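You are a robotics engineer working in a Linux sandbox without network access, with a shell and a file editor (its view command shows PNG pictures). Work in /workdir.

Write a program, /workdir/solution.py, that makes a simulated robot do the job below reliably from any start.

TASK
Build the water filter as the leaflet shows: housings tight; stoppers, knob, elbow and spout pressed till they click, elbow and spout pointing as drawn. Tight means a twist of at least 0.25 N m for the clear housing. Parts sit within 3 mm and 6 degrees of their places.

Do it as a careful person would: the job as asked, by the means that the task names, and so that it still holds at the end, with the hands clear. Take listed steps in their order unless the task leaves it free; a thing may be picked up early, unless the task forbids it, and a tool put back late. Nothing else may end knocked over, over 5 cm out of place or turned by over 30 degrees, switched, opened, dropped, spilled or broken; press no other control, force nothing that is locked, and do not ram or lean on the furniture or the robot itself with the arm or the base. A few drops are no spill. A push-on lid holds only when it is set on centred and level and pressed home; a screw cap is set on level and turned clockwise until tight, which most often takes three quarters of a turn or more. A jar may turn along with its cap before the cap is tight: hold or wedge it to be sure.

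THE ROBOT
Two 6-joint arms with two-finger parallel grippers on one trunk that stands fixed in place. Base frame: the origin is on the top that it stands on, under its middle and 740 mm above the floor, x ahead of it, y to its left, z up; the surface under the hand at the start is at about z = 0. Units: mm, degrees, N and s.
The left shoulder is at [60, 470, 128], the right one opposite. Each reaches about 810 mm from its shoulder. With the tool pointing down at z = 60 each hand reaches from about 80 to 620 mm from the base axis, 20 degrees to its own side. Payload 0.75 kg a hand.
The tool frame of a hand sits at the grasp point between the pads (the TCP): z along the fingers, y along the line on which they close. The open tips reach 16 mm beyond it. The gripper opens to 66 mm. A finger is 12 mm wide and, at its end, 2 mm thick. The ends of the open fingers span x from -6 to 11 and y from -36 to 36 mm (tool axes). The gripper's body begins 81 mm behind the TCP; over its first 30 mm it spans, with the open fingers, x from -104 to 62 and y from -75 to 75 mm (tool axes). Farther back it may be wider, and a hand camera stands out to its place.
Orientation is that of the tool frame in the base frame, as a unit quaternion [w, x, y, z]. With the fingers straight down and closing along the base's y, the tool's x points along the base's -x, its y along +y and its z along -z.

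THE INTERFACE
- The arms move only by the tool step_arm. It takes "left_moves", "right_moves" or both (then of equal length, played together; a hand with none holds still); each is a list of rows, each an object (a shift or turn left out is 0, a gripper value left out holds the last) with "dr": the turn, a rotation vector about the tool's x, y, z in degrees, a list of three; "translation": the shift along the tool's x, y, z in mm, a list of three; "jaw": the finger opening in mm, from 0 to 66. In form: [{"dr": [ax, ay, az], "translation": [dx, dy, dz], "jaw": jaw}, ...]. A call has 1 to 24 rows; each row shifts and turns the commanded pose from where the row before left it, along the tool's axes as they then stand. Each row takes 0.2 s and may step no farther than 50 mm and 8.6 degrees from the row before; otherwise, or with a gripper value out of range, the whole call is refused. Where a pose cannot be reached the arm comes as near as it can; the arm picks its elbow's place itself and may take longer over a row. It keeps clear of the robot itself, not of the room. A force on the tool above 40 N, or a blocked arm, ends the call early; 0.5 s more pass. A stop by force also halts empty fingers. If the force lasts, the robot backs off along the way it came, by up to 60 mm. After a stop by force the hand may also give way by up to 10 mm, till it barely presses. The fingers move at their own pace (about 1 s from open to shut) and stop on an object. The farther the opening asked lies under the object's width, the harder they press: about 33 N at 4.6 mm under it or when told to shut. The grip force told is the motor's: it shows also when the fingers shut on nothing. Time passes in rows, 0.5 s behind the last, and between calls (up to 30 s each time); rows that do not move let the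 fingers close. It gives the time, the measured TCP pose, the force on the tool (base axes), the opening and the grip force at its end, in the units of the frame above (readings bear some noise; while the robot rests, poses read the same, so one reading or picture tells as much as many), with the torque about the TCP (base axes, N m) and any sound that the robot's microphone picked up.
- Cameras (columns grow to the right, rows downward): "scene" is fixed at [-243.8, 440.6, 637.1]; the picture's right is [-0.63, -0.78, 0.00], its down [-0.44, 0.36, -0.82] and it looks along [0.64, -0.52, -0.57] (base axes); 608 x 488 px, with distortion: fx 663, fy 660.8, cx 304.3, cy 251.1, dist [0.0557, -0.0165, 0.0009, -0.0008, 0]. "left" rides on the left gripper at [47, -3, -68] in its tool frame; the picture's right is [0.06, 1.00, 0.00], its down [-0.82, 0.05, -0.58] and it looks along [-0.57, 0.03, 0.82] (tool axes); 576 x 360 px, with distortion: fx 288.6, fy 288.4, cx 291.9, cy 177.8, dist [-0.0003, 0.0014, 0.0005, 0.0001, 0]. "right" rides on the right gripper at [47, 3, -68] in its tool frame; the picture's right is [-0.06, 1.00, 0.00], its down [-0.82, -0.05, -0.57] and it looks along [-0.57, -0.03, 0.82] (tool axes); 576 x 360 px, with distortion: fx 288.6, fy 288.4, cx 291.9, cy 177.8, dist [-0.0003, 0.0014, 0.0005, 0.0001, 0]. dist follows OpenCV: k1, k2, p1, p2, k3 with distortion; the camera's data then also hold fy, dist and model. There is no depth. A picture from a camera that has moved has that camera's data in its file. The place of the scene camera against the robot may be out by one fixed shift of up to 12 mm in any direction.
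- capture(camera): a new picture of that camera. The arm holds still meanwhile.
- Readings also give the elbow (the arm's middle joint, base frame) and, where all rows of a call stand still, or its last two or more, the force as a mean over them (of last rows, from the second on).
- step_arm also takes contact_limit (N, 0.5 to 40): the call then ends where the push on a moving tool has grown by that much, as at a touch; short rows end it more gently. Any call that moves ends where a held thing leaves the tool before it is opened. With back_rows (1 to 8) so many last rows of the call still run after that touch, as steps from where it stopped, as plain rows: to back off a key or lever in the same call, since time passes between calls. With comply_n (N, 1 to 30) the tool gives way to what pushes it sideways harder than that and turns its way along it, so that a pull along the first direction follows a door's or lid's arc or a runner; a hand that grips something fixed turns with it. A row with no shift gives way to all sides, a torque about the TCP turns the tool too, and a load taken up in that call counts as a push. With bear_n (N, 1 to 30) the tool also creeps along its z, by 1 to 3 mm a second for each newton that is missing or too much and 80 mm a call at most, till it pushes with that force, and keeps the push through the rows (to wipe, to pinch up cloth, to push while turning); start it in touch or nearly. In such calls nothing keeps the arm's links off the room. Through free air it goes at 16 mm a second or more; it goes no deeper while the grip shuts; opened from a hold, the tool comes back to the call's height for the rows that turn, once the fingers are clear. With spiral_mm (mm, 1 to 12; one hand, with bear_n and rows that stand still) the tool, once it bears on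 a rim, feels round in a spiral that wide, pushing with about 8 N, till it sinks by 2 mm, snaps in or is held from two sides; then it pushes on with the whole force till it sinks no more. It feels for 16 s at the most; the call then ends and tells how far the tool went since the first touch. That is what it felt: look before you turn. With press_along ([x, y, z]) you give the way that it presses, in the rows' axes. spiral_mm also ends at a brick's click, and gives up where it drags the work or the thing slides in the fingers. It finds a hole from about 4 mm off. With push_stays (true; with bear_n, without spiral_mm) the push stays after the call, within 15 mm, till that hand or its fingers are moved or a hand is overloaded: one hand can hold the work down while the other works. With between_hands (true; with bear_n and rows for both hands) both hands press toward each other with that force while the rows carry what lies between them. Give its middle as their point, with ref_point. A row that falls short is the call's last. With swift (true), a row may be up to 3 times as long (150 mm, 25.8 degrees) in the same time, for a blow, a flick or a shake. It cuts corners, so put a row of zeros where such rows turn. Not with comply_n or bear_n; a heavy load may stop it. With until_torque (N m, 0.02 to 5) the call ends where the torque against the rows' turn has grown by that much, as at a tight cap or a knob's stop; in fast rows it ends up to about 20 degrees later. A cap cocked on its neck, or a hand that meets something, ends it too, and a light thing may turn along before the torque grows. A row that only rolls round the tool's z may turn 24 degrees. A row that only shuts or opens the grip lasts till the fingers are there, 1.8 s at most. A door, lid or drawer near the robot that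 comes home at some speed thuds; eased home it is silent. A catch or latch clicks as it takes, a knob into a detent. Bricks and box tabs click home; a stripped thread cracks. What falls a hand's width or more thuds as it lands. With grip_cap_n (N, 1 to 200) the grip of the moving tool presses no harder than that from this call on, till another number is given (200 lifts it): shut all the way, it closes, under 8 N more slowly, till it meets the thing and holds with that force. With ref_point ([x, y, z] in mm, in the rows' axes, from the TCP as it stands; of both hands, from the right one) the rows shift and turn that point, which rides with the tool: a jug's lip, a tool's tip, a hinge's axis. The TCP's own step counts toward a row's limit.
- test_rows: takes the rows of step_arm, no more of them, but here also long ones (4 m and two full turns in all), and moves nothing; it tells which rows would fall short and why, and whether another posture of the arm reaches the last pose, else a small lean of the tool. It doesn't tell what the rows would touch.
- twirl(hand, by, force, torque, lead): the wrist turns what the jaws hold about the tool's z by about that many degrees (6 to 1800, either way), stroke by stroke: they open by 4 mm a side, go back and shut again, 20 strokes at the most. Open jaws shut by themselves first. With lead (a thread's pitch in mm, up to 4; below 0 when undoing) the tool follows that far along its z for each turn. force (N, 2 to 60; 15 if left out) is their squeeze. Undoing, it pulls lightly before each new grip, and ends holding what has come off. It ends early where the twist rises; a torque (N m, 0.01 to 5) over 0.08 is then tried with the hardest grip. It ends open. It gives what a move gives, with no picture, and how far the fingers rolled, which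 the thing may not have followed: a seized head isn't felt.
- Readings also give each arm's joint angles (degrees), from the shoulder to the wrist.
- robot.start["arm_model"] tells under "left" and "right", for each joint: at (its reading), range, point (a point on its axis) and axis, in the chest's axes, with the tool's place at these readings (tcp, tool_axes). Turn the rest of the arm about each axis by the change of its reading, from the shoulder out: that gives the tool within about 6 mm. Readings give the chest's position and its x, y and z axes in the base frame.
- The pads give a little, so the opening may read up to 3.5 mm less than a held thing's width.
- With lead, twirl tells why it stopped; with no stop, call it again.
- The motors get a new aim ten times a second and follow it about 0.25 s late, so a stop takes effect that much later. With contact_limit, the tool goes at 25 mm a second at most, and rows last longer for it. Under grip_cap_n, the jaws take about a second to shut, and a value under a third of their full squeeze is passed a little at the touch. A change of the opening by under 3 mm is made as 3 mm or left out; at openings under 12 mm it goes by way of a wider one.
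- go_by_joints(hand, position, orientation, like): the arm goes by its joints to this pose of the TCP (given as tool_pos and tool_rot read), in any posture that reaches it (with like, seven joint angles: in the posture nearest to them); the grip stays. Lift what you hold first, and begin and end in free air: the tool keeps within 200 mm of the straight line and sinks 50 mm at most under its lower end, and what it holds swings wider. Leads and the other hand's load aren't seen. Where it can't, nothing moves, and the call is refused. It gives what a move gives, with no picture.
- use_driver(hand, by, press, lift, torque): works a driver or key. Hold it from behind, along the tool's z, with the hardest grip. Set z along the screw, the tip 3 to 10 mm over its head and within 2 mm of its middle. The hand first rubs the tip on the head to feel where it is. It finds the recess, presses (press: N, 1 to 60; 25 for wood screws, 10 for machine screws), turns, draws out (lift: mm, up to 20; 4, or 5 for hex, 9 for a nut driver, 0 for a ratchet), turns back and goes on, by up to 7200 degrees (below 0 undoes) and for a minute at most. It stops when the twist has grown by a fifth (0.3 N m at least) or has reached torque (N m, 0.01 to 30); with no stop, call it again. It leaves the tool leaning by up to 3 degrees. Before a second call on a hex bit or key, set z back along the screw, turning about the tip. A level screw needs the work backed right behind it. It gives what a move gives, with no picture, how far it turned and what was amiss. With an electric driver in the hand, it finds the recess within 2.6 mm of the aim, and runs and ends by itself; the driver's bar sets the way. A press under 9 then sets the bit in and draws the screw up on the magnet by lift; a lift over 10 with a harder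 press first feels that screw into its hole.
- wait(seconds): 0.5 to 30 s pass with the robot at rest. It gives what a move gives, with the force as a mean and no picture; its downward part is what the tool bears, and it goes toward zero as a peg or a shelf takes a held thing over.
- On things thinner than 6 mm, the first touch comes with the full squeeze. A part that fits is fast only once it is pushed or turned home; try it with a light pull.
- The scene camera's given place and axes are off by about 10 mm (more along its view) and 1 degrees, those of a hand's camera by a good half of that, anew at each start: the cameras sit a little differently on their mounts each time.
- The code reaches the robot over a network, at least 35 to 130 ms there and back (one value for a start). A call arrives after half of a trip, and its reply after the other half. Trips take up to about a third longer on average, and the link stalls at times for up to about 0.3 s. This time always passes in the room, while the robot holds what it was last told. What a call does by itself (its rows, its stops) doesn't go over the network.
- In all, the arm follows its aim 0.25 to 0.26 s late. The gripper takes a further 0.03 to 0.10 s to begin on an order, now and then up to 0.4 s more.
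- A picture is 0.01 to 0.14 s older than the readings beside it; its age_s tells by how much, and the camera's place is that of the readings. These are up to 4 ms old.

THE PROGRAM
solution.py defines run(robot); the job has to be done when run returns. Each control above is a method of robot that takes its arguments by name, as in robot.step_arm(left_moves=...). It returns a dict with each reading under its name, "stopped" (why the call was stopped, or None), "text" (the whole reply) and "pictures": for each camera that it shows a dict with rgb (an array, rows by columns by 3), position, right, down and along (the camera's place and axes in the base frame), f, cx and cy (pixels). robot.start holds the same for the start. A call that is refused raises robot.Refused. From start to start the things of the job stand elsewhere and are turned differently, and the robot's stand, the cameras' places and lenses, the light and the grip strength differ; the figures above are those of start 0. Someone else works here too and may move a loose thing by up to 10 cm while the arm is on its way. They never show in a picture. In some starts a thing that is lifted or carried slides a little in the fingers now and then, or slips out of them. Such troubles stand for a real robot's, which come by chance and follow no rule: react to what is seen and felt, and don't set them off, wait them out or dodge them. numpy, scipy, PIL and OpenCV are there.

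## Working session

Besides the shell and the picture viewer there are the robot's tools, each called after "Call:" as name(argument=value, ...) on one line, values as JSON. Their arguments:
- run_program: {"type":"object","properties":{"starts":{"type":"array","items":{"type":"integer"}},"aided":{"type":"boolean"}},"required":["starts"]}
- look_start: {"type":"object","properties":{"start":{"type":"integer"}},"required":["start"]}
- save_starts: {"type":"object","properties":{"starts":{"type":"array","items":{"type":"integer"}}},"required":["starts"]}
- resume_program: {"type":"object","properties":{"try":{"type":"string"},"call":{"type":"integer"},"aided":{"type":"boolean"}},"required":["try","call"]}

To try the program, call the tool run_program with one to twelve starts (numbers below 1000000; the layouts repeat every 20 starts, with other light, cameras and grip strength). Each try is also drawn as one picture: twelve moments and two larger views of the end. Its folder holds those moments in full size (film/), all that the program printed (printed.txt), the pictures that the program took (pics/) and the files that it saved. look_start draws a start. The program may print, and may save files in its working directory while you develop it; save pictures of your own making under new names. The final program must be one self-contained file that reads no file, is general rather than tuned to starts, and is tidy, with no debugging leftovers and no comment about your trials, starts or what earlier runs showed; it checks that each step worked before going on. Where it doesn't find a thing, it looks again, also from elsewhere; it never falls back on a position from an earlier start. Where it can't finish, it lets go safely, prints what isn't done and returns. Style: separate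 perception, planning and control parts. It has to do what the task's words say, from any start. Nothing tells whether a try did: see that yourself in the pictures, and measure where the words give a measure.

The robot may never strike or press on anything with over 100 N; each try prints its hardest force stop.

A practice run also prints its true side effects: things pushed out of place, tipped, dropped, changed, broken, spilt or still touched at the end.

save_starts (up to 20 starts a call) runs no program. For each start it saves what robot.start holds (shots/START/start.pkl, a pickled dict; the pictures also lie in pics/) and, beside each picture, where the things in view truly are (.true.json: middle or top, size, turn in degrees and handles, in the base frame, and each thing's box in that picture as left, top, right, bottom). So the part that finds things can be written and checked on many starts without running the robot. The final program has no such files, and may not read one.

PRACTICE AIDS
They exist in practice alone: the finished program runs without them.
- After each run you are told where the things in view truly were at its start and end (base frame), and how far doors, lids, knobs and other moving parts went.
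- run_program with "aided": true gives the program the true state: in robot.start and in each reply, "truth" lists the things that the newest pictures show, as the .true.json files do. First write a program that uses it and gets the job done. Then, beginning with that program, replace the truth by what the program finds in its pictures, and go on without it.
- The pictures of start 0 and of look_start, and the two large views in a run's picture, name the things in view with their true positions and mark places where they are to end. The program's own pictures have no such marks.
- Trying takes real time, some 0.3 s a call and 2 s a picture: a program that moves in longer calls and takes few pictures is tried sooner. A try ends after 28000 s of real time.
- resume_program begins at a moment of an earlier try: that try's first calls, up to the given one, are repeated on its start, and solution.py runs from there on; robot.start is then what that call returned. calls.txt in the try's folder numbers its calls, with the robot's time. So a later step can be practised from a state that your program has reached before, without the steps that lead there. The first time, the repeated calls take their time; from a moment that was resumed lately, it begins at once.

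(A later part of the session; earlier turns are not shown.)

```bash
cd /workdir && cat src/n_handler.py
```

```text
# =============================================================================
# Control, part three: taking, setting, pressing and screwing.
# =============================================================================

PRESS_FORCES = (12, 17, 22, 26, 30, 33, 36, 38, 38, 38)
PECKS = [(0, 0), (0, 0), (2.5, 0), (-2.5, 0), (0, 2.5), (0, -2.5)]
RUN_DOWN_GRIP, TIGHTENING_GRIP = 13.0, 26.0
STIFF, TIGHT = 0.22, 0.38
TWIST_PER_DEGREE = 0.15


class Handler:
    """Does the planned moves. It looks and feels at each stage, and raises a Failure where one has not worked."""

    def __init__(self, rig, planner):
        self.rig, self.world, self.planner = rig, rig.world, planner

    def take(self, move):
        """Grips the part and lifts it free."""
        arm = self._grip(move)
        if move.thing.clicked:
            self._release(arm, arm.hold)
            raise Failure(f"the {move.thing.kind.name} is fast already")
        pose = arm.tool @ arm.in_hand
        way = pose[:3, 2] if pose[2, 2] > 0.98 else UP
        try:
            arm.glide(shift(*(move.source.depth + HOVER) * way) @ arm.model.tool(arm.goal), 8.0)
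        except Stopped:
            self.let_go(arm)
            raise
        return arm

    def _grip(self, move):
        thing, pinch, arm = move.thing, move.hold.pinch, self._stand_off(move)
        fit = track(Fitter([arm.look()], thing.kind.solids, self.world.blockers(thing)), thing.kind, move.start)
        if fit.count > 25 and quality(thing.kind, fit) < LIKELY:
            raise Lost(thing)
        thing.pose = nearest_twin(thing.kind, fit.pose, move.start)
        if apart(thing.kind, thing.pose, move.start) > 4:
            thing.sure = False
            raise Failure(f"the {thing.kind.name} has moved")
        if not thing.mounted and thing.pose[2, 2] < 0.9:
            thing.pose[2, 3] += 0.7 * self.world.sunk(thing.kind, thing.pose)
        arm.work = thing
        self._reach(arm, thing.pose @ move.hold.tool)
        arm.set_jaw(0 if pinch.grips else pinch.width, thing.kind.grip)
        if abs(arm.jaw - pinch.width) > 4:
            self._release(arm, move.hold)
            raise Lost(thing)
        in_hand = inverse(arm.tool) @ thing.pose
        in_hand[1, 3] = inverse(move.hold.tool)[1, 3]
        arm.held, arm.hold = thing, copy.copy(move.hold)
        arm.hold.tool = inverse(in_hand)
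        return arm

    def _stand_off(self, move):
        arm = self.rig.use(move.side)
        self.rig.approach(arm, move.start @ move.hold.tool @ shift(z=-move.hold.retreat), move.hold.pinch.opening)
        return arm

    @staticmethod
    def _reach(arm, tool):
        """Lines the hand up and goes in along the fingers."""
        arm.settle(tool @ shift(z=min((inverse(tool) @ arm.tool)[2, 3] + 6, 0)), sideways=1.2, upward=3.0)
        arm.glide(tool @ shift(z=-5), 8.0)
        arm.settle(tool, sideways=1.0, tries=4)

    @staticmethod
    def _release(arm, hold):
        arm.held = None
        arm.set_jaw(hold.pinch.opening)
        for lean in grid_of((0, -4, 4), (0, -4, 4), [0]):
            with contextlib.suppress(NoWay):
                return arm.glide(arm.tool @ shift(z=-hold.retreat) @ turn(*lean), 10.0)
        raise NoWay(f"the {arm.side} hand cannot draw back")

    def put(self, arm, move, press=False):
        """Sets the held part in its place, presses it if asked and if the grasp allows, and lets go."""
        thing, hover = move.thing, shift(z=move.place.depth + HOVER)
        self.rig.travel(arm, arm.joints_for(hover @ move.end @ arm.hold.tool))
        for peck in PECKS:
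            target = self._aim(arm, move)
            if self._lower(arm, shift(*peck) @ target, move.place) or thing.clicked:
                break
            arm.glide(hover @ shift(z=-self._height(arm, target)) @ arm.tool, 8.0, learn=0.0)
        else:
            raise Stopped(f"the {thing.kind.name} does not go in")
        if press and arm.hold.pinch.presses and (not thing.kind.symmetry or self._point(arm, move, target)):
            self._press(arm, target @ arm.hold.tool)
        if not thing.kind.drop:
            arm.ease()
        thing.pose = self.world.at_rest(CATCHER, target) if thing.kind is CATCHER else target
        self._release(arm, arm.hold)
        self._look_back(arm, thing)

    def let_go(self, arm):
        """Lowers the held part where it is until something bears it, and lets go."""
        thing, pose = arm.held, arm.tool @ arm.in_hand
        skin = apply(pose, thing.kind.skin)
        height = max(0.0, (skin[:, 2] - self.world.floor(skin)).min())
        place = Place(shift(z=-height) @ pose, depth=height)
        if not thing.clicked:
            with contextlib.suppress(Failure):
                self._lower(arm, place.pose, place)
        thing.pose, thing.sure = arm.tool @ arm.in_hand, False
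        self._release(arm, arm.hold)

    def _look_back(self, arm, thing):
        fit = track(Fitter([arm.look()], thing.kind.solids, self.world.blockers(thing)), thing.kind, thing.pose)
        thing.sure = quality(thing.kind, fit) > FOUND and apart(thing.kind, fit.pose, thing.pose) < 2.5
        if thing.sure:
            thing.pose = fit.pose

    def _aim(self, arm, move):
        """Looks at the held part and its socket, and gives the pose that the part is to reach."""
        view = arm.look()
        if not self._regard(arm, view) and move.place.sockets:
            raise NoWay(f"the {move.thing.kind.name} can't be made out in the fingers")
        target = self._find_seat([view], move.place.sockets, move.end, move.thing)
        tools = (shift(z=move.thing.kind.drop + 2) @ target @ arm.hold.tool)[None]
        joints = arm.joints_for(np.vstack([tools, tools @ shift(z=-arm.hold.retreat)]))
        if arm_gaps(self.world, arm.model, joints, hand_balls(arm.jaw), move.thing, False).min() < -3:
            raise NoWay(f"the {move.thing.kind.name} has shifted too far in the fingers")
        return target

    @staticmethod
    def _regard(arm, view):
        """Measures how the held part sits in the fingers, and tells whether that could be seen."""
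        fit = track_in_hand(view)
        seen = quality(arm.held.kind, fit) > LIKELY
        if seen:
            arm.hold.tool = inverse(nearest_twin(arm.held.kind, fit.pose, view.tool @ arm.in_hand)) @ view.tool
        return seen

    def _find_seat(self, views, sockets, seat, held=None):
        """The pose of a seat as these views show it. It keeps track of the base, which can slide."""
        change = np.eye(4)
        for socket in sockets:
            guess, solids = change @ socket.pose, socket.kind.solids
            if socket.kind in TRAYS:
                solids = [solid for solid in solids if solid not in TRAY_SOLIDS]
            fit = track_socket(Fitter(views, solids, self.world.blockers(socket, held)), guess, seat)
            if quality(socket.kind, fit) > FOUND:
                change = fit.pose @ inverse(socket.pose)
            elif socket.kind is BASE and fit.count > 80 and quality(BASE, fit) < LIKELY:
                raise Lost(socket)
            if socket.kind is BASE:
                slid = self.world.at_rest(BASE, change @ socket.pose) @ inverse(socket.pose)
                self.world.move(socket, slid @ socket.pose)
                seat[:], change = slid @ seat, change @ inverse(slid)
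        return change @ seat

    @staticmethod
    def _height(arm, target):
        return (arm.tool @ arm.in_hand)[2, 3] - target[2, 3]

    def _lower(self, arm, target, place):
        """Lowers the held part in short steps, and tells whether it has come down to its place.

        A stem that is half way in counts as down: if it is jammed, drawing it out would lift the tray or base.
        On a rack it is not pushed without need, lest it jam or click there.
        """
        kind, tool, foot = arm.held.kind, target @ arm.hold.tool, arm.in_hand[:3, 3]
        height = max(place.depth, kind.drop) + 6
        if self._height(arm, target) < height:
            arm.glide(shift(z=height + 4 - self._height(arm, target)) @ arm.tool, 8.0)
        arm.settle(shift(z=height) @ tool, foot, upward=2.5)
        while height > kind.drop and self._height(arm, target) < height + 5:
            height = max(kind.drop, height - (15 if 24 < height < place.depth - 16 else 4))
            arm.glide(shift(z=height) @ tool, 8.0, learn=0.3 * (height > min(place.depth - 2, 20)))
        if kind.drop or (place.is_rack and self._height(arm, target) < 3):
            return self._height(arm, target) < kind.drop + 7
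        for force in [4.0] + [7.0] * 6:
            height = self._height(arm, target)
            arm.bear(shift(z=height) @ tool, -force * UP, foot)
            if force > 4 and not -3 < self._height(arm, target) < height - 1.2:
                break
        if abs(self._height(arm, target) - kind.clicks) > 2.5:
            self._regard(arm, arm.look())
        height, play = self._height(arm, target) - kind.clicks, 3 if place.sockets else 6
        return -play - kind.clicks < height < max(play, kind.clicks * min(place.depth / 2 - 1, 7))

    def _point(self, arm, move, target):
        """Turns the held part in its socket until it points the way of the target, and tells whether it does."""
        for tolerance in (1.2, 1.5, 2.0, 2.0):
            roll = self._roll(arm, move, target)
            if roll is None or abs(roll) < tolerance or arm.held.clicked:
                return roll is not None
            arm.hold.tool = turn(z=-roll) @ arm.hold.tool
            arm.bear(shift(z=self._height(arm, target)) @ target @ arm.hold.tool, -3 * UP, arm.in_hand[:3, 3])
        return False

    def _roll(self, arm, move, target):
        """How far the held part points off, if that can be seen. Only the other hand can see the spout's arch."""
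        thing, off = arm.held, inverse(target) @ arm.tool @ arm.in_hand
        if thing.kind is SPOUT:
            with self.rig.holding_still(arm):
                views = self.rig.views_of(apply(target, SPOUT.skin), 230)
                target = self._find_seat(views, move.place.sockets, move.end, thing)
                fitter = Fitter(views, SPOUT.solids, self.world.blockers(thing))
        else:
            fitter = Fitter([arm.look()], thing.kind.solids, in_hand=True)
        fit = track_roll(fitter, thing.kind, target @ off)
        return turn_of(inverse(target) @ fit.pose)[2] if quality(thing.kind, fit) > FOUND else None

    @staticmethod
    def _press(arm, tool):
        """Pushes straight down the part's axis, harder and harder, until there is a click."""
        foot = arm.in_hand[:3, 3]
        start = apply(arm.tool, foot)
        for force in PRESS_FORCES:
            sunk = start[2] - apply(arm.tool, foot)[2]
            if arm.work.clicked or sunk > 18 or length(arm.force) > 34:
                break
            with contextlib.suppress(Stopped):
                arm.bear(shift(*(start - sunk * UP - apply(tool, foot))) @ tool, -force * UP, foot)

    def press_home(self, thing):
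        """Presses a part that stands loose in its socket."""
        with self._hand_at(self.planner.pressing_stance(thing)) as arm:
            self._press(arm, arm.tool)
            arm.ease()

    def steer(self, thing, seat):
        """Turns a part that stands loose in its socket, so that it points the way of its seat."""
        with self._hand_at(self.planner.steering_stance(thing)) as arm:
            if not thing.clicked:
                thing.pose = shift(*(thing.pose - seat)[:3, 3]) @ seat
                arm.glide(thing.pose @ arm.hold.tool, 3.0, learn=0.0)

    @contextlib.contextmanager
    def _hand_at(self, move):
        """Has the fingers at a part that stays where it is. A second go at it is made another way."""
        self.planner.shun(move)
        arm = self._grip(move)
        arm.held = None
        try:
            yield arm
        finally:
            self._release(arm, arm.hold)
        self._look_back(arm, move.thing)

    def screw(self, thing, seat, angle):
        """Turns a housing clockwise by up to this angle, or back. It gives the angle where it got tight, if it did."""
        side, hold, first, stroke = self.planner.screw_stroke(thing)
        arm, first = self.rig.use(side), turn(z=first - stroke * (angle < 0))
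        self.rig.approach(arm, shift(*thing.pose[:3, 3]) @ first @ hold.tool @ shift(z=-hold.retreat),
                          hold.pinch.opening)
        foot = shift(*self._find_seat([arm.look()], seat.sockets, seat.pose.copy())[:2, 3], thing.pose[2, 3])
        screwing = Screwing(arm, hold, foot @ first, np.sign(angle), stroke)
        try:
            self._reach(arm, screwing.tool_at(0.0))
            while True:
                arm.set_jaw(0, RUN_DOWN_GRIP if angle > 0 else TIGHTENING_GRIP)
                if abs(arm.jaw - hold.pinch.width) > 4:
                    raise Lost(thing)
                screwing.make_stroke()
                if screwing.tight or screwing.turned >= abs(angle):
                    return screwing.turned if screwing.tight else None
                screwing.turn_back()
        finally:
            thing.pose = screwing.pose_at(screwing.yaw)
            self._release(arm, hold)


class Screwing:
    """The strokes of one hand on a housing. Yaw counts within a stroke; both it and turned grow in either sense.

    The base is loose and turns along at a twist not far above the wanted one. So the housing is run down
    with a grip that slips first, and the last of the twist is wound up in small steps.
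    """

    def __init__(self, arm, hold, start, sense, stroke):
        self.arm, self.hold, self.start, self.sense, self.stroke = arm, hold, start, sense, stroke
        self.earlier, self.yaw, self.tight = 0.0, 0.0, False
        self.free_twists = [0.1]

    @property
    def turned(self):
        return self.earlier + self.yaw

    @property
    def twist(self):
        """The twist beyond what is read while the housing runs freely."""
        return self.arm.moment[2] - np.median(self.free_twists)

    def pose_at(self, yaw):
        sunk = min(self.sense * (self.earlier + yaw) * THREAD_PITCH / 360, THREAD_LENGTH)
        return shift(z=-sunk) @ self.start @ turn(z=-self.sense * yaw)

    def tool_at(self, yaw):
        return self.pose_at(yaw) @ self.hold.tool

    def make_stroke(self):
        while self.yaw < self.stroke - 1 and not self.tight:
            try:
                self._turn_to(min(self.yaw + 84, self.stroke), **({"until_torque": STIFF} if self.sense > 0 else {}))
                stiff = self.twist > 0.7 * STIFF
                self.free_twists.append(min(self.arm.moment[2], STIFF))
            except Stiff:
                self.yaw -= turn_of(self.arm.tool @ inverse(self.tool_at(self.yaw)))[2]
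                stiff = True
            if stiff:
                self._wind_up()

    def turn_back(self):
        self.arm.set_jaw(self.hold.pinch.opening + 3)
        poses = [self.pose_at(self.yaw) @ turn(z=self.sense * back) for back in np.linspace(0, self.yaw, 16)[1:]]
        self.arm.follow(self.arm.joints_for(poses @ self.hold.tool))
        self.earlier, self.yaw = self.turned, 0.0
        self.arm.settle(self.tool_at(0.0), sideways=0.8, upward=3.0)

    def _turn_to(self, yaw, **options):
        way = np.linspace(self.yaw, yaw, 1 + int(np.ceil((yaw - self.yaw) / 7.1)))[1:]
        tools = shift(z=-self.sense) @ np.array([self.tool_at(step) for step in way])
        self.arm.follow(self.arm.joints_for(tools), 12.0, learn=0.0, **options)
        self.yaw = yaw

    def _wind_up(self):
        """The housing is tight once the twist is there, or stays near that while the base or the fingers slip."""
        self.arm.set_jaw(0, TIGHTENING_GRIP)
        twists = [0.0]
        while self.yaw < self.stroke + 2 and len(twists) < (8 if twists[-1] < STIFF / 2 else 14):
            self._turn_to(self.yaw + np.clip((1.1 * TIGHT - self.twist) / TWIST_PER_DEGREE, 1.0, 3.0))
            twists.append(self.twist)
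            self.tight = twists[-1] > TIGHT or min(twists[-4:]) > 0.75 * TIGHT
            if self.tight:
                return
        self.arm.set_jaw(0, RUN_DOWN_GRIP)
```

```bash
cd /workdir && cat src/o_job.py src/c_parts.py
```

```text
# =============================================================================
# The job: the leaflet's steps in their order, each checked before the next.
# =============================================================================

SETBACKS = 6
MOST_MOVES = 14
POINTING_TOLERANCES = (2.0, 2.5, 3.0, 4.0)
FULL_THREAD = 360 * THREAD_LENGTH / THREAD_PITCH
IN_ITS_SEAT, IN_ITS_SOCKET, ON_ITS_NECK = (2.6, 2.6, 5, 6), (6, 2.6, 7, 20), (9, 14, 10, 180)


def is_within(limits, thing, seat):
    """Whether a part is off a seat by less than these limits: sideways, upward, in tilt and in yaw."""
    miss = to_vector(inverse(seat) @ nearest_twin(thing.kind, thing.pose, seat))
    height = miss[2] - thing.kind.clicks
    return np.less([length(miss[:2]), max(height, -height / 2), length(miss[3:5]), abs(miss[5])], limits).all()


class Job:
    def __init__(self, robot):
        self.rig = Rig(robot)
        self.world = self.rig.world
        self.planner = Planner(self.world, self.rig.models)
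        self.handler, self.scout = Handler(self.rig, self.planner), Scout(self.rig)
        self.open_steps = [list(step) for step in STEPS]

    def build(self):
        for step in self.open_steps:
            passes = len(step) + 1
            while step:
                try:
                    self._mount(*step[0])
                    del step[0]
                except Failure as failure:
                    passes -= 1
                    if not passes:
                        raise GiveUp(str(failure)) from failure
                    step.append(step.pop(0))

    def _seat(self, kind, on_base):
        pose = self.world.base.pose @ on_base
        under = [thing for thing in self.world.all(*CARTRIDGES)
                 if kind is STOPPER and length((thing.pose - pose)[:2, 3]) < 10]
        return Place(pose @ kind.slant, [self.world.base] + under)

    def _mount(self, kind, on_base):
        """Brings a part of this kind to its seat and makes it fast, getting over setbacks on the way."""
        setbacks = 0
        for _ in range(MOST_MOVES):
            try:
                if self._advance(kind, on_base):
                    return
            except Failure as failure:
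                self._recover(failure)
                setbacks += 3 if isinstance(failure, NoWay) else 1
                if setbacks >= SETBACKS:
                    raise
        raise Failure(f"the {kind.name} does not get to its seat")

    def _advance(self, kind, on_base):
        """Makes one move, and tells whether the seat is filled after it."""
        for thing in self.world.loose(BASE, kind):
            if not thing.sure and not self.scout.examine(thing):
                raise Lost(thing)
        for tray in self.world.all(RACKS[kind][0]) if kind in RACKS else []:
            if not tray.sure:
                self.scout.examine(tray)
        thing = self._bring(kind, on_base)
        if thing is None:
            return False
        thing.mounted = True
        try:
            if kind is HOUSING:
                self._tighten(thing, on_base)
            elif kind.clicks:
                self._click(thing, on_base)
        except Failure:
            thing.mounted = thing.sure = self.world.base.sure = False
            raise
        return True

    def _bring(self, kind, on_base):
        """Moves a part to the seat or nearer to it. It gives the part that is in the seat, if any."""
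        limits = ON_ITS_NECK if kind is HOUSING else IN_ITS_SOCKET if kind.clicks else IN_ITS_SEAT
        things, seat = self.world.loose(kind), self._seat(kind, on_base)
        for thing in list(things):
            if thing.clicked or is_within(limits, thing, self.world.base.pose @ on_base):
                return thing
            if any(is_within(limits, thing, other) for other in self.world.seats(kind)) and len(things) > 1:
                things.remove(thing)
        move = self.planner.next_move(things, seat)
        final = move.place is seat
        try:
            self.handler.put(self.handler.take(move), move, press=final and kind.clicks)
        except Failure as failure:
            if not isinstance(failure, Lost):
                self.planner.shun(move)
            raise
        return move.thing if final and (move.thing.clicked or self._sits(move.thing, on_base)) else None

    def _sits(self, thing, on_base):
        """Whether the part is in its seat. In doubt it takes a closer look."""
        limits = IN_ITS_SOCKET if thing.kind.clicks else IN_ITS_SEAT
        if thing.sure and is_within(limits, thing, self.world.base.pose @ on_base):
            return True
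        return is_within(limits, thing, self._inspect(thing, on_base))

    def _inspect(self, thing, on_base):
        """Looks at a part in its seat from three sides, and gives the seat's pose."""
        if not self.scout.examine(thing, [self.world.base.pose @ on_base]):
            raise Lost(thing)
        return self.world.base.pose @ on_base

    def _click(self, thing, on_base):
        """Presses a part until it has clicked. It can't be turned after that, so it is made to point right first."""
        for tolerance in POINTING_TOLERANCES:
            if thing.clicked:
                break
            if thing.kind.symmetry and askew(thing, self._inspect(thing, on_base)) > tolerance:
                self.handler.steer(thing, self.world.base.pose @ on_base)
            else:
                self.handler.press_home(thing)
        if not thing.clicked:
            raise Failure(f"the {thing.kind.name} does not click")
        if thing.kind.symmetry and askew(thing, self._inspect(thing, on_base)) > 6:
            print(f"The {thing.kind.name} has clicked, but does not point as drawn.")

    def _tighten(self, thing, on_base):
        """Screws a housing down. One that binds too soon or never is unscrewed, to be set on anew."""
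        turned = self.handler.screw(thing, self._seat(HOUSING, on_base), 1.6 * FULL_THREAD)
        if turned is not None:
            thing.sure = turned > 0.85 * FULL_THREAD
            if not thing.sure and not self.scout.examine(self.world.base):
                raise Lost(self.world.base)
            if self._sits(thing, shift(z=-THREAD_LENGTH) @ on_base):
                return
        self.handler.screw(thing, self._seat(HOUSING, on_base), -(turned or FULL_THREAD) - 90)
        raise Failure("the housing does not run down its thread")

    def _recover(self, failure):
        """Finds what is lost and empties the hands. The trays are loose and may have been pushed."""
        for tray in self.world.all(*TRAYS):
            tray.sure = False
        for _ in range(4):
            try:
                if isinstance(failure, Lost):
                    failure.thing.sure = False
                    self.scout.search(failure.thing)
                return self._empty_hands()
            except Failure as another:
                failure = another
        raise GiveUp(str(failure))

    def _empty_hands(self):
        for arm in self.rig.arms.values():
            if arm.held and not arm.held.clicked:
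                with contextlib.suppress(NoWay, Stopped):
                    self.handler.put(self.rig.use(arm.side), self.planner.set_aside(arm.held, arm.hold, arm.side))
            if arm.held:
                self.handler.let_go(arm)

    def stand_clear(self):
        for arm in 2 * list(self.rig.arms.values()):
            with contextlib.suppress(Failure):
                self._empty_hands()
                self.rig.park(arm)


def run(robot):
    job = Job(robot)
    try:
        Survey(job.rig).run()
        job.build()
    except (GiveUp, Failure, robot.Refused) as reason:
        left = ", ".join(kind.name for step in job.open_steps for kind, _ in step)
        print(f"Stopped: {reason}. Not mounted: {left}.")
    finally:
        job.stand_clear()


# =============================================================================
# The kit: the shape of each part about its own foot, and where it belongs.
# =============================================================================

def post(x, y, low, high, radius, shows="abs", **options):
    return Cylinder((x, y, low), (x, y, high), radius, shows, **options)


def ridge(start, end, low, high, radius, shows="s"):
    """A low wall with a rounded top, along x or y."""
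    return [Box((*np.subtract(start, radius), low), (*np.add(end, radius), high - radius), "", hides=False),
            Cylinder((*start, high - radius), (*end, high - radius), radius, shows, hides=False)]


def fence(middle, half, low, high, radius, corner=0.0, shows="s"):
    (x0, y0), (x1, y1) = np.subtract(middle, half), np.add(middle, half)
    sides = [((x0 + corner, y), (x1 - corner, y)) for y in (y0, y1)]
    sides += [((x, y0 + corner), (x, y1 - corner)) for x in (x0, x1)]
    return [solid for start, end in sides for solid in ridge(start, end, low, high, radius, shows)]


def on_axis(*heights):
    return [(0, 0, z) for z in heights]


class Pinch:
    """A way to take a part between the pads, told in a frame on the part.

    The pads meet the frame's z axis, depth beyond the TCP, and reach down to the height tip. They
    close along its y turned by one of the yaws, and the hand may lean about that line. Where they
    don't grip, they close only to the width.
    """

    def __init__(self, width, tip, depth, frame=np.eye(4), yaws=(0,), leans=range(-90, 91, 10), cost=0.0,
                 play=6.0, grips=True, presses=True):
        self.width, self.tip, self.depth, self.frame = width, tip, depth, frame
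        self.yaws, self.leans, self.cost, self.grips, self.presses = yaws, leans, cost, grips, presses
        self.opening = width + 2 * play


class Kind:
    """A sort of thing. Turned about its z by a multiple of symmetry it is the same (0: by any angle).

    Rests are its poses on a level floor and perches those on a rack or neck. Marks are the points where it shows
    each colour, and clarity is the share of its edges that a picture shows. It is held with the force grip and
    let go at the height drop, or in the pose slant to its seat where the hand needs that to pass the housings.
    """

    def __init__(self, name, solids, symmetry=0, pinches=(), rests=(), perches=(), marks=None, clarity=0.8,
                 clicks=False, grip=200.0, drop=0.0, slant=np.eye(4)):
        self.name, self.solids, self.symmetry = name, solids, symmetry
        self.pinches, self.clicks, self.grip, self.drop, self.slant = pinches, clicks, grip, drop, slant
        self.rests, self.perches = list(rests), list(perches)
        self.marks, self.clarity = marks or {"any": on_axis(0)}, clarity
        self.skin = np.vstack([solid.skin() for solid in solids])
        self.bounds = Box(self.skin.min(0) - 5, self.skin.max(0) + 5)
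        self.twins = np.array([turn(z=angle) for angle in range(0, 360, symmetry or 15)])


TRAY_TOP = 4.0
TRAY_HALF = np.array([138.5, 128.5])
BASE_HALF = np.array([150.0, 75.0])
DECK = 32.0
NECK_TOP = 48.0
NECKS = [(-95.0, 35.0), (0.0, 35.0), (95.0, 35.0)]
INLET, VALVE, FRAME, OUTLET = [(x, -44.0) for x in (-118.0, -52.0, 30.0, 118.0)]
RING_RACKS = [(-82.0, y, 10.8) for y in (-84.0, 0.0, 84.0)]
ELBOW_RACK, SPOUT_RACK = (-5.0, 70.0, 5.0), (12.0, -91.0, 7.0)

STANDING = np.eye(4)
TRAY_SOLIDS = [Box((-140, -130, -9), (140, 130, 2), "", hides=False)] + fence((0, 0), TRAY_HALF, 0, 11.5, 1.6, 8)
SPOUT_LINE = ([(0.0, 0.0, z) for z in np.arange(44.0, 104.0, 3.0)]
              + [(44 - 44 * np.cos(a), 0.0, 104 + 44 * np.sin(a)) for a in np.linspace(0, np.pi, 47)]
              + [(88.0, 0.0, 101.0), (88.0, 0.0, 98.0)])

BASE = Kind(
    "base", [Box((*-BASE_HALF, 2), (*BASE_HALF, DECK), "tu", soft=3.0)]
    + [post(*neck, DECK, NECK_TOP, 21, soft=1.9) for neck in NECKS]
    + [post(*neck, NECK_TOP, 65, 5, "bs", soft=2.5) for neck in NECKS]
    + [post(*INLET, DECK, 44.5, 11, "absB", bore=5), post(*VALVE, DECK, 36.3, 12.1),
       post(*VALVE, 36.3, 47, 3.5, ""), post(*OUTLET, DECK, 50.5, 13, "bB", bore=6.6)]
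    + fence(FRAME, (38.2, 26.2), DECK, 38, 1.8, shows=""), 360, rests=[STANDING])
LEFT_TRAY = Kind(
    "left tray", TRAY_SOLIDS + [solid for x, y, z in RING_RACKS for side in (-12, 12)
                                for solid in ridge((x - 30, y + side), (x + 30, y + side), 2, z, 2)],
    360, rests=[STANDING], clarity=0.62)
RIGHT_TRAY = Kind(
    "right tray", TRAY_SOLIDS + [post(*ELBOW_RACK[:2], TRAY_TOP, 18, 11, "absB", bore=5),
                                 post(*SPOUT_RACK[:2], TRAY_TOP, 22, 12, "abs")],
    360, rests=[STANDING], clarity=0.62)
RING = Kind(
    "ring", [post(0, 0, 0.4, 4.6, 26, "absAB", bore=21.5, is_open=True)],
    pinches=[Pinch(52, 0.3, 13, leans=(-10, 0, 10), cost=1.0), Pinch(52, -2.5, 12, leans=range(-50, 51, 10))],
    rests=[STANDING], perches=[shift(z=NECK_TOP - DECK)],
    marks={"blue": [apply(turn(z=angle), (23.7, 0, 2.5)) for angle in range(0, 360, 45)]}, grip=16.0, drop=7.0)
CARTRIDGES = [Kind(
    colour + " cartridge", [post(0, 0, 0, 5, 16.9, "as"), post(0, 0, 5, 89.4, 16.3, "absB", bore=6.5)],
    pinches=[Pinch(33, 52, 8)], rests=[STANDING, shift(z=16.6) @ turn(y=90)],
    marks={colour: on_axis(15, 30, 45, 60)}, clarity=clarity)
    for colour, clarity in (("white", 0.64), ("black", 0.72), ("orange", 0.75))]
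STOPPER = Kind(
    "stopper", [post(0, 0, 0, 8, 4.8, "as"), post(0, 0, 8, 17.9, 11.9, "abs", soft=1.0)],
    pinches=[Pinch(23.5, 10.5, 12)],
    rests=[STANDING, shift(z=11.9) @ turn(y=90), shift(z=3.2) @ turn(y=44), shift(z=17.9) @ turn(y=180)],
    marks={"green": grid_of((-5, 5), (-5, 5), [13])}, clicks=True)
HOUSING = Kind(
    "housing", [post(0, 0, 0, 14, 25.9, "as"), post(0, 0, 14, 116.5, 24.2, "as"),
                post(0, 0, 116.5, 120.3, 25.7), post(0, 0, 120.3, 136, 17.8)],
    pinches=[Pinch(48.5, 92, 8)], rests=[STANDING, shift(z=25.8) @ turn(y=90)],
    marks={"white": grid_of((-8, 8), (-8, 8), [130])}, clarity=0.58)
CATCHER = Kind(
    "drip catcher", [Box((-35.2, -23.2, 0), (35.2, 23.2, 20.2), soft=2.0),
                     Lines([((x, -13, 20.3), (x, 13, 20.3)) for x in (-21.1, -14.05, 0, 14.05, 21.1)])], 180,
    pinches=[Pinch(46, 9, 10, shift(x), leans=range(-50, 51, 10), cost=abs(x) / 20) for x in (0, -10, 8, -20, 15)],
    rests=[STANDING], marks={"grey": grid_of((-24, 0, 24), (-12, 12), [10])}, clarity=0.68,
    slant=shift(z=3) @ turn(x=8))
KNOB = Kind(
    "knob", [post(0, 0, 0, 17.6, 14.7, glossy=True)],
    pinches=[Pinch(29.5, 4, 10)], rests=[STANDING, shift(z=14.8) @ turn(y=90)],
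    marks={"grey": grid_of((-6, 6), (-6, 6), [9])}, clicks=True)
ELBOW = Kind(
    "elbow", [post(0, 0, 0, 13, 4.5, "as"), post(0, 0, 13, 36, 9, soft=1.5),
              Cylinder((0, 0, 26.5), (22, 0, 26.5), 7.5, "bs"), Cylinder((22, 0, 26.5), (26, 0, 26.5), 6.3)], 360,
    pinches=[Pinch(18, 18, 9, yaws=(0, 180), leans=range(-50, 51, 5)),
             Pinch(35, 21, 11.5, shift(8.5), (90, 270), cost=0.3, play=4.5),
             Pinch(18, 28, 13, yaws=(-15, 15, 165, 195), leans=range(-50, 51, 5), cost=1.5),
             Pinch(15, 21, 10, shift(17), (0, 180), range(-20, 21, 5), cost=1.5, presses=False)]
    + [Pinch(width, -5, 10, shift(x, 0, z) @ turn(x=side), (0, 180), (-20, 0, 20), cost=0.5, play=4.5, presses=False)
       for width, x, z in ((15, 20, 26.5), (36, 0, 18)) for side in (-90, 90)],
    rests=[shift(z=9) @ turn(x=90), shift(z=9) @ turn(x=-90)], perches=[shift(z=1)],
    marks={"blue": [(24.5, 0, 26.5)], "white": on_axis(17, 24, 31) + [(12, 0, 26.5)]}, clarity=0.6, clicks=True)
SPOUT = Kind(
    "spout", [post(0, 0, 0, 17, 6, "as"), post(0, 0, 17, 42.3, 10), Pipe(SPOUT_LINE, 4.5),
              post(88, 0, 87, 97, 5.5, "s")], 360,
    pinches=[Pinch(9, tip, 9, yaws=yaws, leans=range(0, 71, 10), cost=cost + poor_sight, presses=not cost)
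             for tip, cost in ((46, 0.0), (64, 4.0))
             for yaws, poor_sight in ((range(-110, 111, 10), 0.0), (range(120, 241, 20), 1.5))]
    + [Pinch(20, 24, 9, yaws=range(0, 360, 30), cost=4.0, presses=False)],
    rests=[shift(z=8) @ turn(x=92), shift(z=8) @ turn(x=-92)], perches=[shift(z=1)],
    marks={"any": SPOUT_LINE[::12]}, clarity=0.56, clicks=True)
ARCH_PINCHES = [Pinch(9, -8, 8, shift(44, 0, 104) @ turn(y=30) @ shift(z=44) @ turn(x=side), (0, 180),
                      range(-70, 71, 10), cost=abs(side) / 30, play=10.0, presses=False) for side in range(-40, 41, 20)]

# The leaflet, step by step: kinds of parts and their seats in the frame of the base.
STEPS = [[(RING, shift(*neck, DECK)) for neck in NECKS],
         [(kind, shift(*neck, 48.7)) for kind, neck in zip(CARTRIDGES, NECKS)],
         [(STOPPER, shift(*neck, 131.3)) for neck in NECKS],
         [(HOUSING, shift(*neck, 46.0)) for neck in NECKS],
         [(CATCHER, shift(*FRAME, DECK)), (KNOB, shift(*VALVE, 37.6)), (ELBOW, shift(*INLET, 32.5) @ turn(z=180))],
         [(SPOUT, shift(*OUTLET, 34.3) @ turn(z=180))]]
PARTS = [kind for step in STEPS for kind, _ in step]
THREAD_PITCH, THREAD_LENGTH = 3.0, 9.3
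TRAYS = [LEFT_TRAY, RIGHT_TRAY]
RACKS = {RING: (LEFT_TRAY, RING_RACKS), ELBOW: (RIGHT_TRAY, [ELBOW_RACK]), SPOUT: (RIGHT_TRAY, [SPOUT_RACK])}
SPARE_RACKS = {ELBOW: (BASE, [(*OUTLET, 37.0)]), SPOUT: (BASE, [(*OUTLET, 39.5)])}
```

```bash
cd /workdir && cat src/h_world.py src/l_rig.py src/k_arm.py
```

```text
# =============================================================================
# Planning, part one: what stands where, and how near an arm comes to it.
# =============================================================================

FINGER_TIP = 15.7
TABLE_GIVE = 2.0
FAR_ENOUGH = 30.0
LEAFLET = Kind("leaflet", [Box((0, -900, -80), (500, 900, 0))])
TRUNK = Kind("trunk", [post(0, 0, 0, 900, 65)] + [post(60, y, 0, 95, 125) for y in (-470, 470)])
PARKED_ARM = [Box((-130, -60, -60), (60, 60, 350)), Box((-130, -75, 235), (380, 75, 520))]
HAND_SOLIDS = [Box((-6, -9, -10), (12, 9, 16)), Box((-20, -24, -40), (18, 24, -10)), Box((-26, -38, -73), (26, 38, -40)),
               Box((-18, -75, -98), (18, 75, -73)), Box((18, -18, -98), (64, 18, -68)),
               Box((-108, -26, -136), (30, 26, -95))]
UNEXPLORED = Kind("unexplored space", [Box((100, -750, 0), (600, 600, 175))])


class Thing:
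    """One part, tray or obstacle. It is mounted once it sits on the base, and sure while its pose is trusted."""

    def __init__(self, kind, pose):
        self.kind, self.pose = kind, pose
        self.mounted, self.clicked, self.sure = False, False, True

    @property
    def middle(self):
        return apply(self.pose, (self.kind.bounds.low + self.kind.bounds.high) / 2)


class World:
    """All things that have been found. Until the table is explored, the space over it counts as taken."""

    def __init__(self):
        self.things, self.still_arms = [Thing(TRUNK, np.eye(4))], []
        self.unexplored = self.add(UNEXPLORED, np.eye(4))
        self.leaflet = self.add(LEAFLET, shift(450) @ turn(y=-58))

    def add(self, kind, pose):
        self.things.append(Thing(kind, pose))
        return self.things[-1]

    def all(self, *kinds):
        return [thing for thing in self.things if thing.kind in kinds]

    @property
    def base(self):
        return self.all(BASE)[0]

    def mark_explored(self):
        """Frees the space over the table. The leaflet leans against the wall right behind the trays."""
        self.things.remove(self.unexplored)
        self.leaflet.pose[0, 3] = np.mean([tray.pose[0, 3] for tray in self.all(*TRAYS)]) + TRAY_HALF[0] - 5

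    def move(self, moved, pose):
        """Gives a thing a new pose. Trays and base stay level, and the base takes along what is mounted on it."""
        change = (pose if moved.kind.pinches else self.at_rest(moved.kind, pose)) @ inverse(moved.pose)
        for thing in self.things:
            if thing is moved or (thing.mounted and moved.kind is BASE):
                thing.pose = change @ thing.pose

    def floor(self, points):
        """The height of the table, tray or base under each point."""
        heights = np.zeros(np.shape(points)[:-1])
        for thing in self.all(*TRAYS, BASE):
            half, top = (BASE_HALF, DECK) if thing.kind is BASE else (TRAY_HALF, TRAY_TOP)
            heights = np.where((np.abs(apply(inverse(thing.pose), points)[..., :2]) < half).all(-1), top, heights)
        return heights

    def at_rest(self, kind, pose):
        """The pose nearest to this one in which such a thing rests flat on a floor or rack."""
        rest = min(kind.rests, key=lambda rest: angle_between(rest[2, :3], pose[2, :3]))
        middle, up = Thing(kind, pose).middle, pose[:3, :3] @ rest[2, :3]
        level = shift(*middle) @ turn(*unit(np.cross(up, UP)) * angle_between(up, UP)) @ shift(*-middle) @ pose
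        floors = [self.floor(middle) if kind.pinches else 0.0] + [RING_RACKS[0][2], NECK_TOP] * (kind is RING)
        level[2, 3] = rest[2, 3] + min(floors, key=lambda floor: abs(floor + rest[2, 3] - level[2, 3]))
        return level

    def sunk(self, kind, pose):
        """How deep a pose that is measured too low would put a part in its floor."""
        skin = apply(pose, kind.skin)
        return np.clip(self.floor(skin.mean(0)) - skin[:, 2].min(), 0, 5)

    def seats(self, kind):
        return [self.base.pose @ seat for step in STEPS for part, seat in step if part is kind]

    def blockers(self, *skip):
        """The things that may hide others."""
        return [thing for thing in self.all(BASE, *PARTS) + self.still_arms if thing not in skip]

    def loose(self, *kinds):
        return [thing for thing in self.all(*kinds) if not thing.mounted]

    def gaps(self, balls, skip=None, floor=True):
        """The free space round each ball (x, y, z, radius), up to FAR_ENOUGH. It may leave out the floors."""
        points, radii = balls[..., :3].reshape(-1, 3), balls[..., 3].ravel()
        gaps = np.full(len(points), FAR_ENOUGH)
        if floor:
            gaps = np.minimum(gaps, points[:, 2] + TABLE_GIVE - radii)
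        for thing in self.things + self.still_arms:
            if thing is skip:
                continue
            bounds = thing.kind.bounds
            top = apply(thing.pose, bounds.skin())[:, 2].max()
            near = np.flatnonzero(points[:, 2] - radii < top + gaps)
            local = apply(inverse(thing.pose), points[near])
            close = bounds.distance(local) - radii[near] < gaps[near]
            near, local = near[close], local[close]
            if len(near):
                solids = [solid for solid in thing.kind.solids if floor or solid is not TRAY_SOLIDS[0]]
                gaps[near] = np.minimum(gaps[near], distance_to(solids, local) - radii[near])
        return gaps.reshape(balls.shape[:-1])

    def depth_of(self, thing, pose):
        """How far the thing has to rise from this pose to be free of all that is round it."""
        rises = np.arange(0.0, 160.0, 4.0)
        points = apply(pose, thing.kind.skin) + rises[:, None, None] * UP
        free = self.gaps(as_balls(points), thing).min(1) > 3.5
        return max(0.0, rises[free.argmax()] - 4.0)


def arm_as_thing(model, joints):
    """An arm that holds still, as a thing in the way and in the sight of the other one."""
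    links = model.links(joints)
    line = [apply(inverse(links[5]), links[number][:3, 3]) for number in (1, 2, 4)] + [(0, 0, -136)]
    return Thing(Kind("arm", HAND_SOLIDS + [Cylinder(a, b, 55) for a, b in zip(line, line[1:])]), links[5])


def as_balls(points, radius=0.0):
    return np.concatenate([points, np.full(np.shape(points)[:-1] + (1,), radius)], -1)


def finger_balls():
    """Balls along the four long edges of a finger; y counts outward from the pad."""
    balls = []
    for back in (0.8, 5, 10, 16, 23, 31, 40, 50, 60):
        radius = 0.9 + 0.1 * back
        balls += [(x, y, FINGER_TIP - back, radius)
                  for x in (-1.8 - 0.36 * back + radius, 8.3 + 0.2 * back - radius)
                  for y in (0.1 * back + radius, 2.0 + 0.44 * back - radius)]
    return np.array(balls + [(16, 20, -53, 13), (-16, 20, -53, 14), (8, 28, -66, 14), (-16, 30, -66, 16)])


FINGER_BALLS = finger_balls()
PALM_BALLS = np.array(
    [(x, y, -85.5, 13) for x in (-6, 6) for y in range(-63, 64, 14)]
    + [(*corner, 5) for corner in grid_of((-14, 14), (-71, 71), (-94, -77))]
    + [(51, y, -83, 17) for y in (-8, 8)] + [(x, y, -113, 23) for x in (-91, -72) for y in (-6, 6)]
    + [(28, 0, -98, 18), (-13, 0, -118, 36), (0, 0, -155, 40), (0, 0, -195, 42)], float)
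LINK_BALLS = {1: np.array([(0, 0, 160, 45), (0, 0, 225, 45), (15, 0, 290, 50)], float),
              2: np.array([(0, 0, z, 45) for z in range(0, 300, 45)], float)}


def hand_balls(jaw):
    finger = FINGER_BALLS + (0, jaw / 2, 0, 0)
    return np.vstack([finger, finger * (1, -1, 1, 1), PALM_BALLS])


def carried(poses, balls):
    """These balls as each of many poses carries them."""
    points = balls[:, :3] @ np.swapaxes(poses[..., :3, :3], -1, -2) + poses[..., None, :3, 3]
    return np.concatenate([points, np.broadcast_to(balls[:, 3:], points.shape[:-1] + (1,))], -1)


def arm_gaps(world, model, joints, hand, skip=None, floor=True):
    """The least free space round the whole arm for each row of joint angles, with the other arm parked."""
    links = model.links(joints)
    balls = np.concatenate([carried(links[number], balls) for number, balls in {**LINK_BALLS, 5: hand}.items()], -2)
    to_other_arm = distance_to(PARKED_ARM, balls[..., :3] - model.root[:3, 3] * (1, -1, 1)) - balls[..., 3]
    return np.minimum(world.gaps(balls, skip, floor), to_other_arm).min(-1)


PARKED = np.array([0.0, -25.0, 85.0, 0.0, 105.0, 0.0])


class Rig:
    """Both arms among the things on the table. One works while the other is parked."""

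    def __init__(self, robot):
        self.arms = {side: Arm(robot, side) for side in ("left", "right")}
        self.models = [arm.model for arm in self.arms.values()]
        self.world = World()
        self.still = None

    def use(self, side):
        """Parks the other arm and gives this one."""
        for arm in self.arms.values():
            if arm.side != side and arm is not self.still:
                self.park(arm)
        return self.arms[side]

    @contextlib.contextmanager
    def holding_still(self, arm):
        """Lets the other arm move round this one, and parks it afterwards."""
        self.still, self.world.still_arms = arm, [arm_as_thing(arm.model, arm.joints)]
        for other in self.arms.values():
            other.work = arm.work
        try:
            yield
            self.use(arm.side)
        finally:
            self.still, self.world.still_arms = None, []

    def park(self, arm):
        if np.abs(arm.goal - PARKED).max() > 1:
            self.travel(arm, PARKED)

    def travel(self, arm, joints):
        for stop in Router(self.world, arm.model, arm.balls, arm.held).route(arm.goal, joints):
            arm.follow([stop], 40.0)

    def approach(self, arm, tool, opening):
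        """Brings the hand to a pose with its fingers this far apart; it travels with the narrower opening."""
        if opening < arm.jaw - 2:
            arm.set_jaw(opening)
        self.travel(arm, arm.joints_for(tool))
        if opening > arm.jaw + 1:
            arm.set_jaw(opening)

    def views_of(self, target, distance):
        """Pictures of one or more points from three sides, by the nearest empty hand that can see them."""
        empty = [arm for arm in self.arms.values() if not arm.held]
        for arm in sorted(empty, key=lambda arm: abs(length(target - arm.model.root[:3, 3]).mean() - 350)):
            views = []
            for wish in ((0, 20, 50), (30, 0, 0), (0, -20, -50)):
                with contextlib.suppress(NoWay):
                    views.append(self.look_at(arm.side, target, (distance, *wish)))
            if len(views) > 1:
                return views
        return []

    def look_at(self, side, target, wish):
        arm = self.use(side)
        hand = np.vstack([arm.balls, hand_balls(JAW_OPEN)])
        with contextlib.suppress(Stopped):
            self.travel(arm, vantage(self.world, arm.model, hand, np.atleast_2d(target), wish, arm.held))
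        if arm.jaw < JAW_OPEN - 4 and not arm.held:
            arm.set_jaw(JAW_OPEN)
        return arm.look()


# =============================================================================
# Control, part one: moving one soft arm to true poses.
# =============================================================================

JOINT_STIFFNESS = np.radians([150.0, 350.0, 250.0, 40.0, 55.0, 12.0])
JAW_OPEN = 66.0
BORNE = 22.0


class Stopped(Failure):
    """A motion did not get to its end."""


class Stiff(Stopped):
    """A turn ended because the twist against it grew."""


class Arm:
    """Sends rows to one arm, keeps track of what it was told and closes the loop on its readings."""

    def __init__(self, robot, side):
        self.robot, self.side = robot, side
        self.model = ArmModel(side, robot.start)
        self.work, self.held, self.hold = None, None, None
        self.sag = np.zeros(6)
        self.read(robot.start)
        self._forget_command()

    def read(self, reply):
        self.reply = reply
        self.joints = self.model.read_joints(reply)
        self.jaw = float(reply[self.side + "_gripper_width"])
        self.force = np.array(reply[self.side + "_contact_force"], float)
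        self.moment = np.array(reply[self.side + "_moment"], float)
        self._listen(reply)

    def _listen(self, reply):
        """A click at any moment tells that the part that this arm works on has gone home."""
        heard = " ".join(line for line in reply.get("text", "").splitlines() if line.startswith("heard"))
        if self.work and self.work.kind.clicks and ("snap" in heard or "click" in heard):
            self.work.clicked = True

    def _forget_command(self):
        self.command = self.model.nominal_tool(self.joints)
        self.goal, self.leaning = self.joints.copy(), np.zeros(6)

    @property
    def aim(self):
        return solve_chain(self.model.nominal_root, self.command)

    @property
    def play(self):
        """How far friction lets each joint lag; at the shoulder it grows with the reach."""
        reach = length(self.model.links(self.goal)[4][:2, 3] - self.model.root[:2, 3])
        return np.array([0.09, 0.0014 * reach, 0.27, 0.06, 0.08, 0.06])

    @property
    def tool(self):
        return self.model.tool(self.joints)

    @property
    def in_hand(self):
        """The pose of the held part in the tool frame."""
        return inverse(self.hold.tool)

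    @property
    def balls(self):
        """The hand and what it holds, for keeping clear of things."""
        load = [as_balls(apply(self.in_hand, self.held.kind.skin), 2.0)] if self.held else []
        return np.vstack([hand_balls(self.jaw)] + load)

    def joints_for(self, poses):
        joints = self.model.joints_for(poses)
        if not reachable(joints, 5.0).all():
            raise NoWay(f"the {self.side} arm cannot reach the pose")
        return joints

    def look(self):
        reply = self.robot.capture(camera=self.side)
        self._listen(reply)
        load = self.held and (self.held, self.in_hand)
        return View(reply["pictures"][self.side], self.model, self.joints, self.jaw, load)

    def send(self, rows, **options):
        for first in range(0, len(rows), 24):
            self.read(self.robot.step_arm(**{self.side + "_moves": rows[first:first + 24]}, **options))
            stopped = self.reply["stopped"] or ("out of reach" if "out of reach" in self.reply["text"] else None)
            if stopped:
                self._forget_command()
                if "torque grew" in stopped:
                    raise Stiff(stopped)
                self.sag = np.zeros(6)
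            if self.held and ("left the tool" in self.reply["text"] or self.jaw < 0.4 * self.hold.pinch.width):
                thing, self.held = self.held, None
                thing.pose = self.tool @ self.in_hand
                thing.pose[2, 3] -= apply(thing.pose, thing.kind.skin)[:, 2].min()
                raise Lost(thing)
            if stopped:
                raise Stopped(f"the {self.side} arm stopped: {stopped}")

    def drive(self, aims, step, least=1, **options):
        """Leads the command through these joint angles. The robot takes rows to a tenth."""
        aims, rows = np.clip(aims, np.maximum(self.model.limits[:, 0], JOINTS_LOW - 6), self.model.limits[:, 1]), []
        for here, there in zip([self.aim, *aims], aims):
            probe = self.model.nominal_tool(np.linspace(here, there, 7))
            moves = np.array([to_vector(inverse(a) @ b) for a, b in zip(probe, probe[1:])])
            count = 6 * max(length(moves[:, :3]).max() / step, length(moves[:, 3:]).max() / min(7.8, step))
            for pose in self.model.nominal_tool(np.linspace(here, there, max(least, int(np.ceil(count))) + 1)[1:]):
                move = np.round(to_vector(inverse(self.command) @ pose), 1)
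                self.command = self.command @ from_vector(move)
                rows.append({"translation": move[:3].tolist(), "dr": move[3:].tolist()})
        self.send(rows, **options)

    def follow(self, path, step=35.0, learn=0.6, **options):
        """Goes through joint angles, leading each joint by its sag and play, and learns the sag."""
        aims, last = [], self.joints
        for goal in path:
            self.leaning = np.clip(self.leaning + (goal - last) / 0.12, -1, 1)
            aims.append(goal + self.sag + self.play * self.leaning)
            self.goal = last = goal
        self.drive(aims, step, **options)
        self.sag += learn * np.clip(self.goal - self.joints, -1.5, 1.5)

    def glide(self, pose, step=15.0, learn=0.6):
        """Goes to a true pose in a straight line."""
        start = self.model.tool(self.goal)
        move = to_vector(inverse(start) @ pose)
        count = max(1, int(np.ceil(max(length(move[:3]) / (0.9 * step), length(move[3:]) / 6.5))))
        poses = np.array([blend(start, pose, (k + 1) / count) for k in range(count)])
        self.follow(self.joints_for(poses), step, learn)

    def bear(self, pose, force, point=(0, 0, 0)):
        """Holds a pose while this point of the tool frame pushes with a force, given in base axes."""
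        self.goal = self.joints_for(pose)
        levers = np.degrees(joint_motions(self.model.links(self.goal), shift(*apply(pose, point)))[:3]) / 1000
        strain = levers.T @ force / JOINT_STIFFNESS
        self.leaning = np.clip(self.leaning + strain / 0.2, -1, 1)
        self.drive([self.goal + self.sag + self.play * self.leaning + strain], 4.0, 2)

    def ease(self):
        """Stops pushing, and stays where the hand is."""
        with contextlib.suppress(Stopped, NoWay):
            self.bear(self.tool, np.zeros(3))

    def settle(self, pose, point=(0, 0, 0), sideways=0.6, upward=1.5, tries=6):
        """Corrects until this point of the tool frame rests where the pose puts it, or something bears the hand."""
        for _ in range(tries):
            miss = apply(pose, point) - apply(self.tool, point)
            if length(miss[:2]) < sideways and abs(miss[2]) < upward and length(turn_of(inverse(pose) @ self.tool)) < 1:
                break
            self.glide(pose)
            if self.force[2] > BORNE:
                break

    def set_jaw(self, opening, force=None):
        for _ in range(3):
            with contextlib.suppress(Stopped):
                return self.send([{"jaw": float(opening)}], **({} if force is None else {"grip_cap_n": force}))
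        raise Stopped(f"the {self.side} hand's fingers are held up")
```

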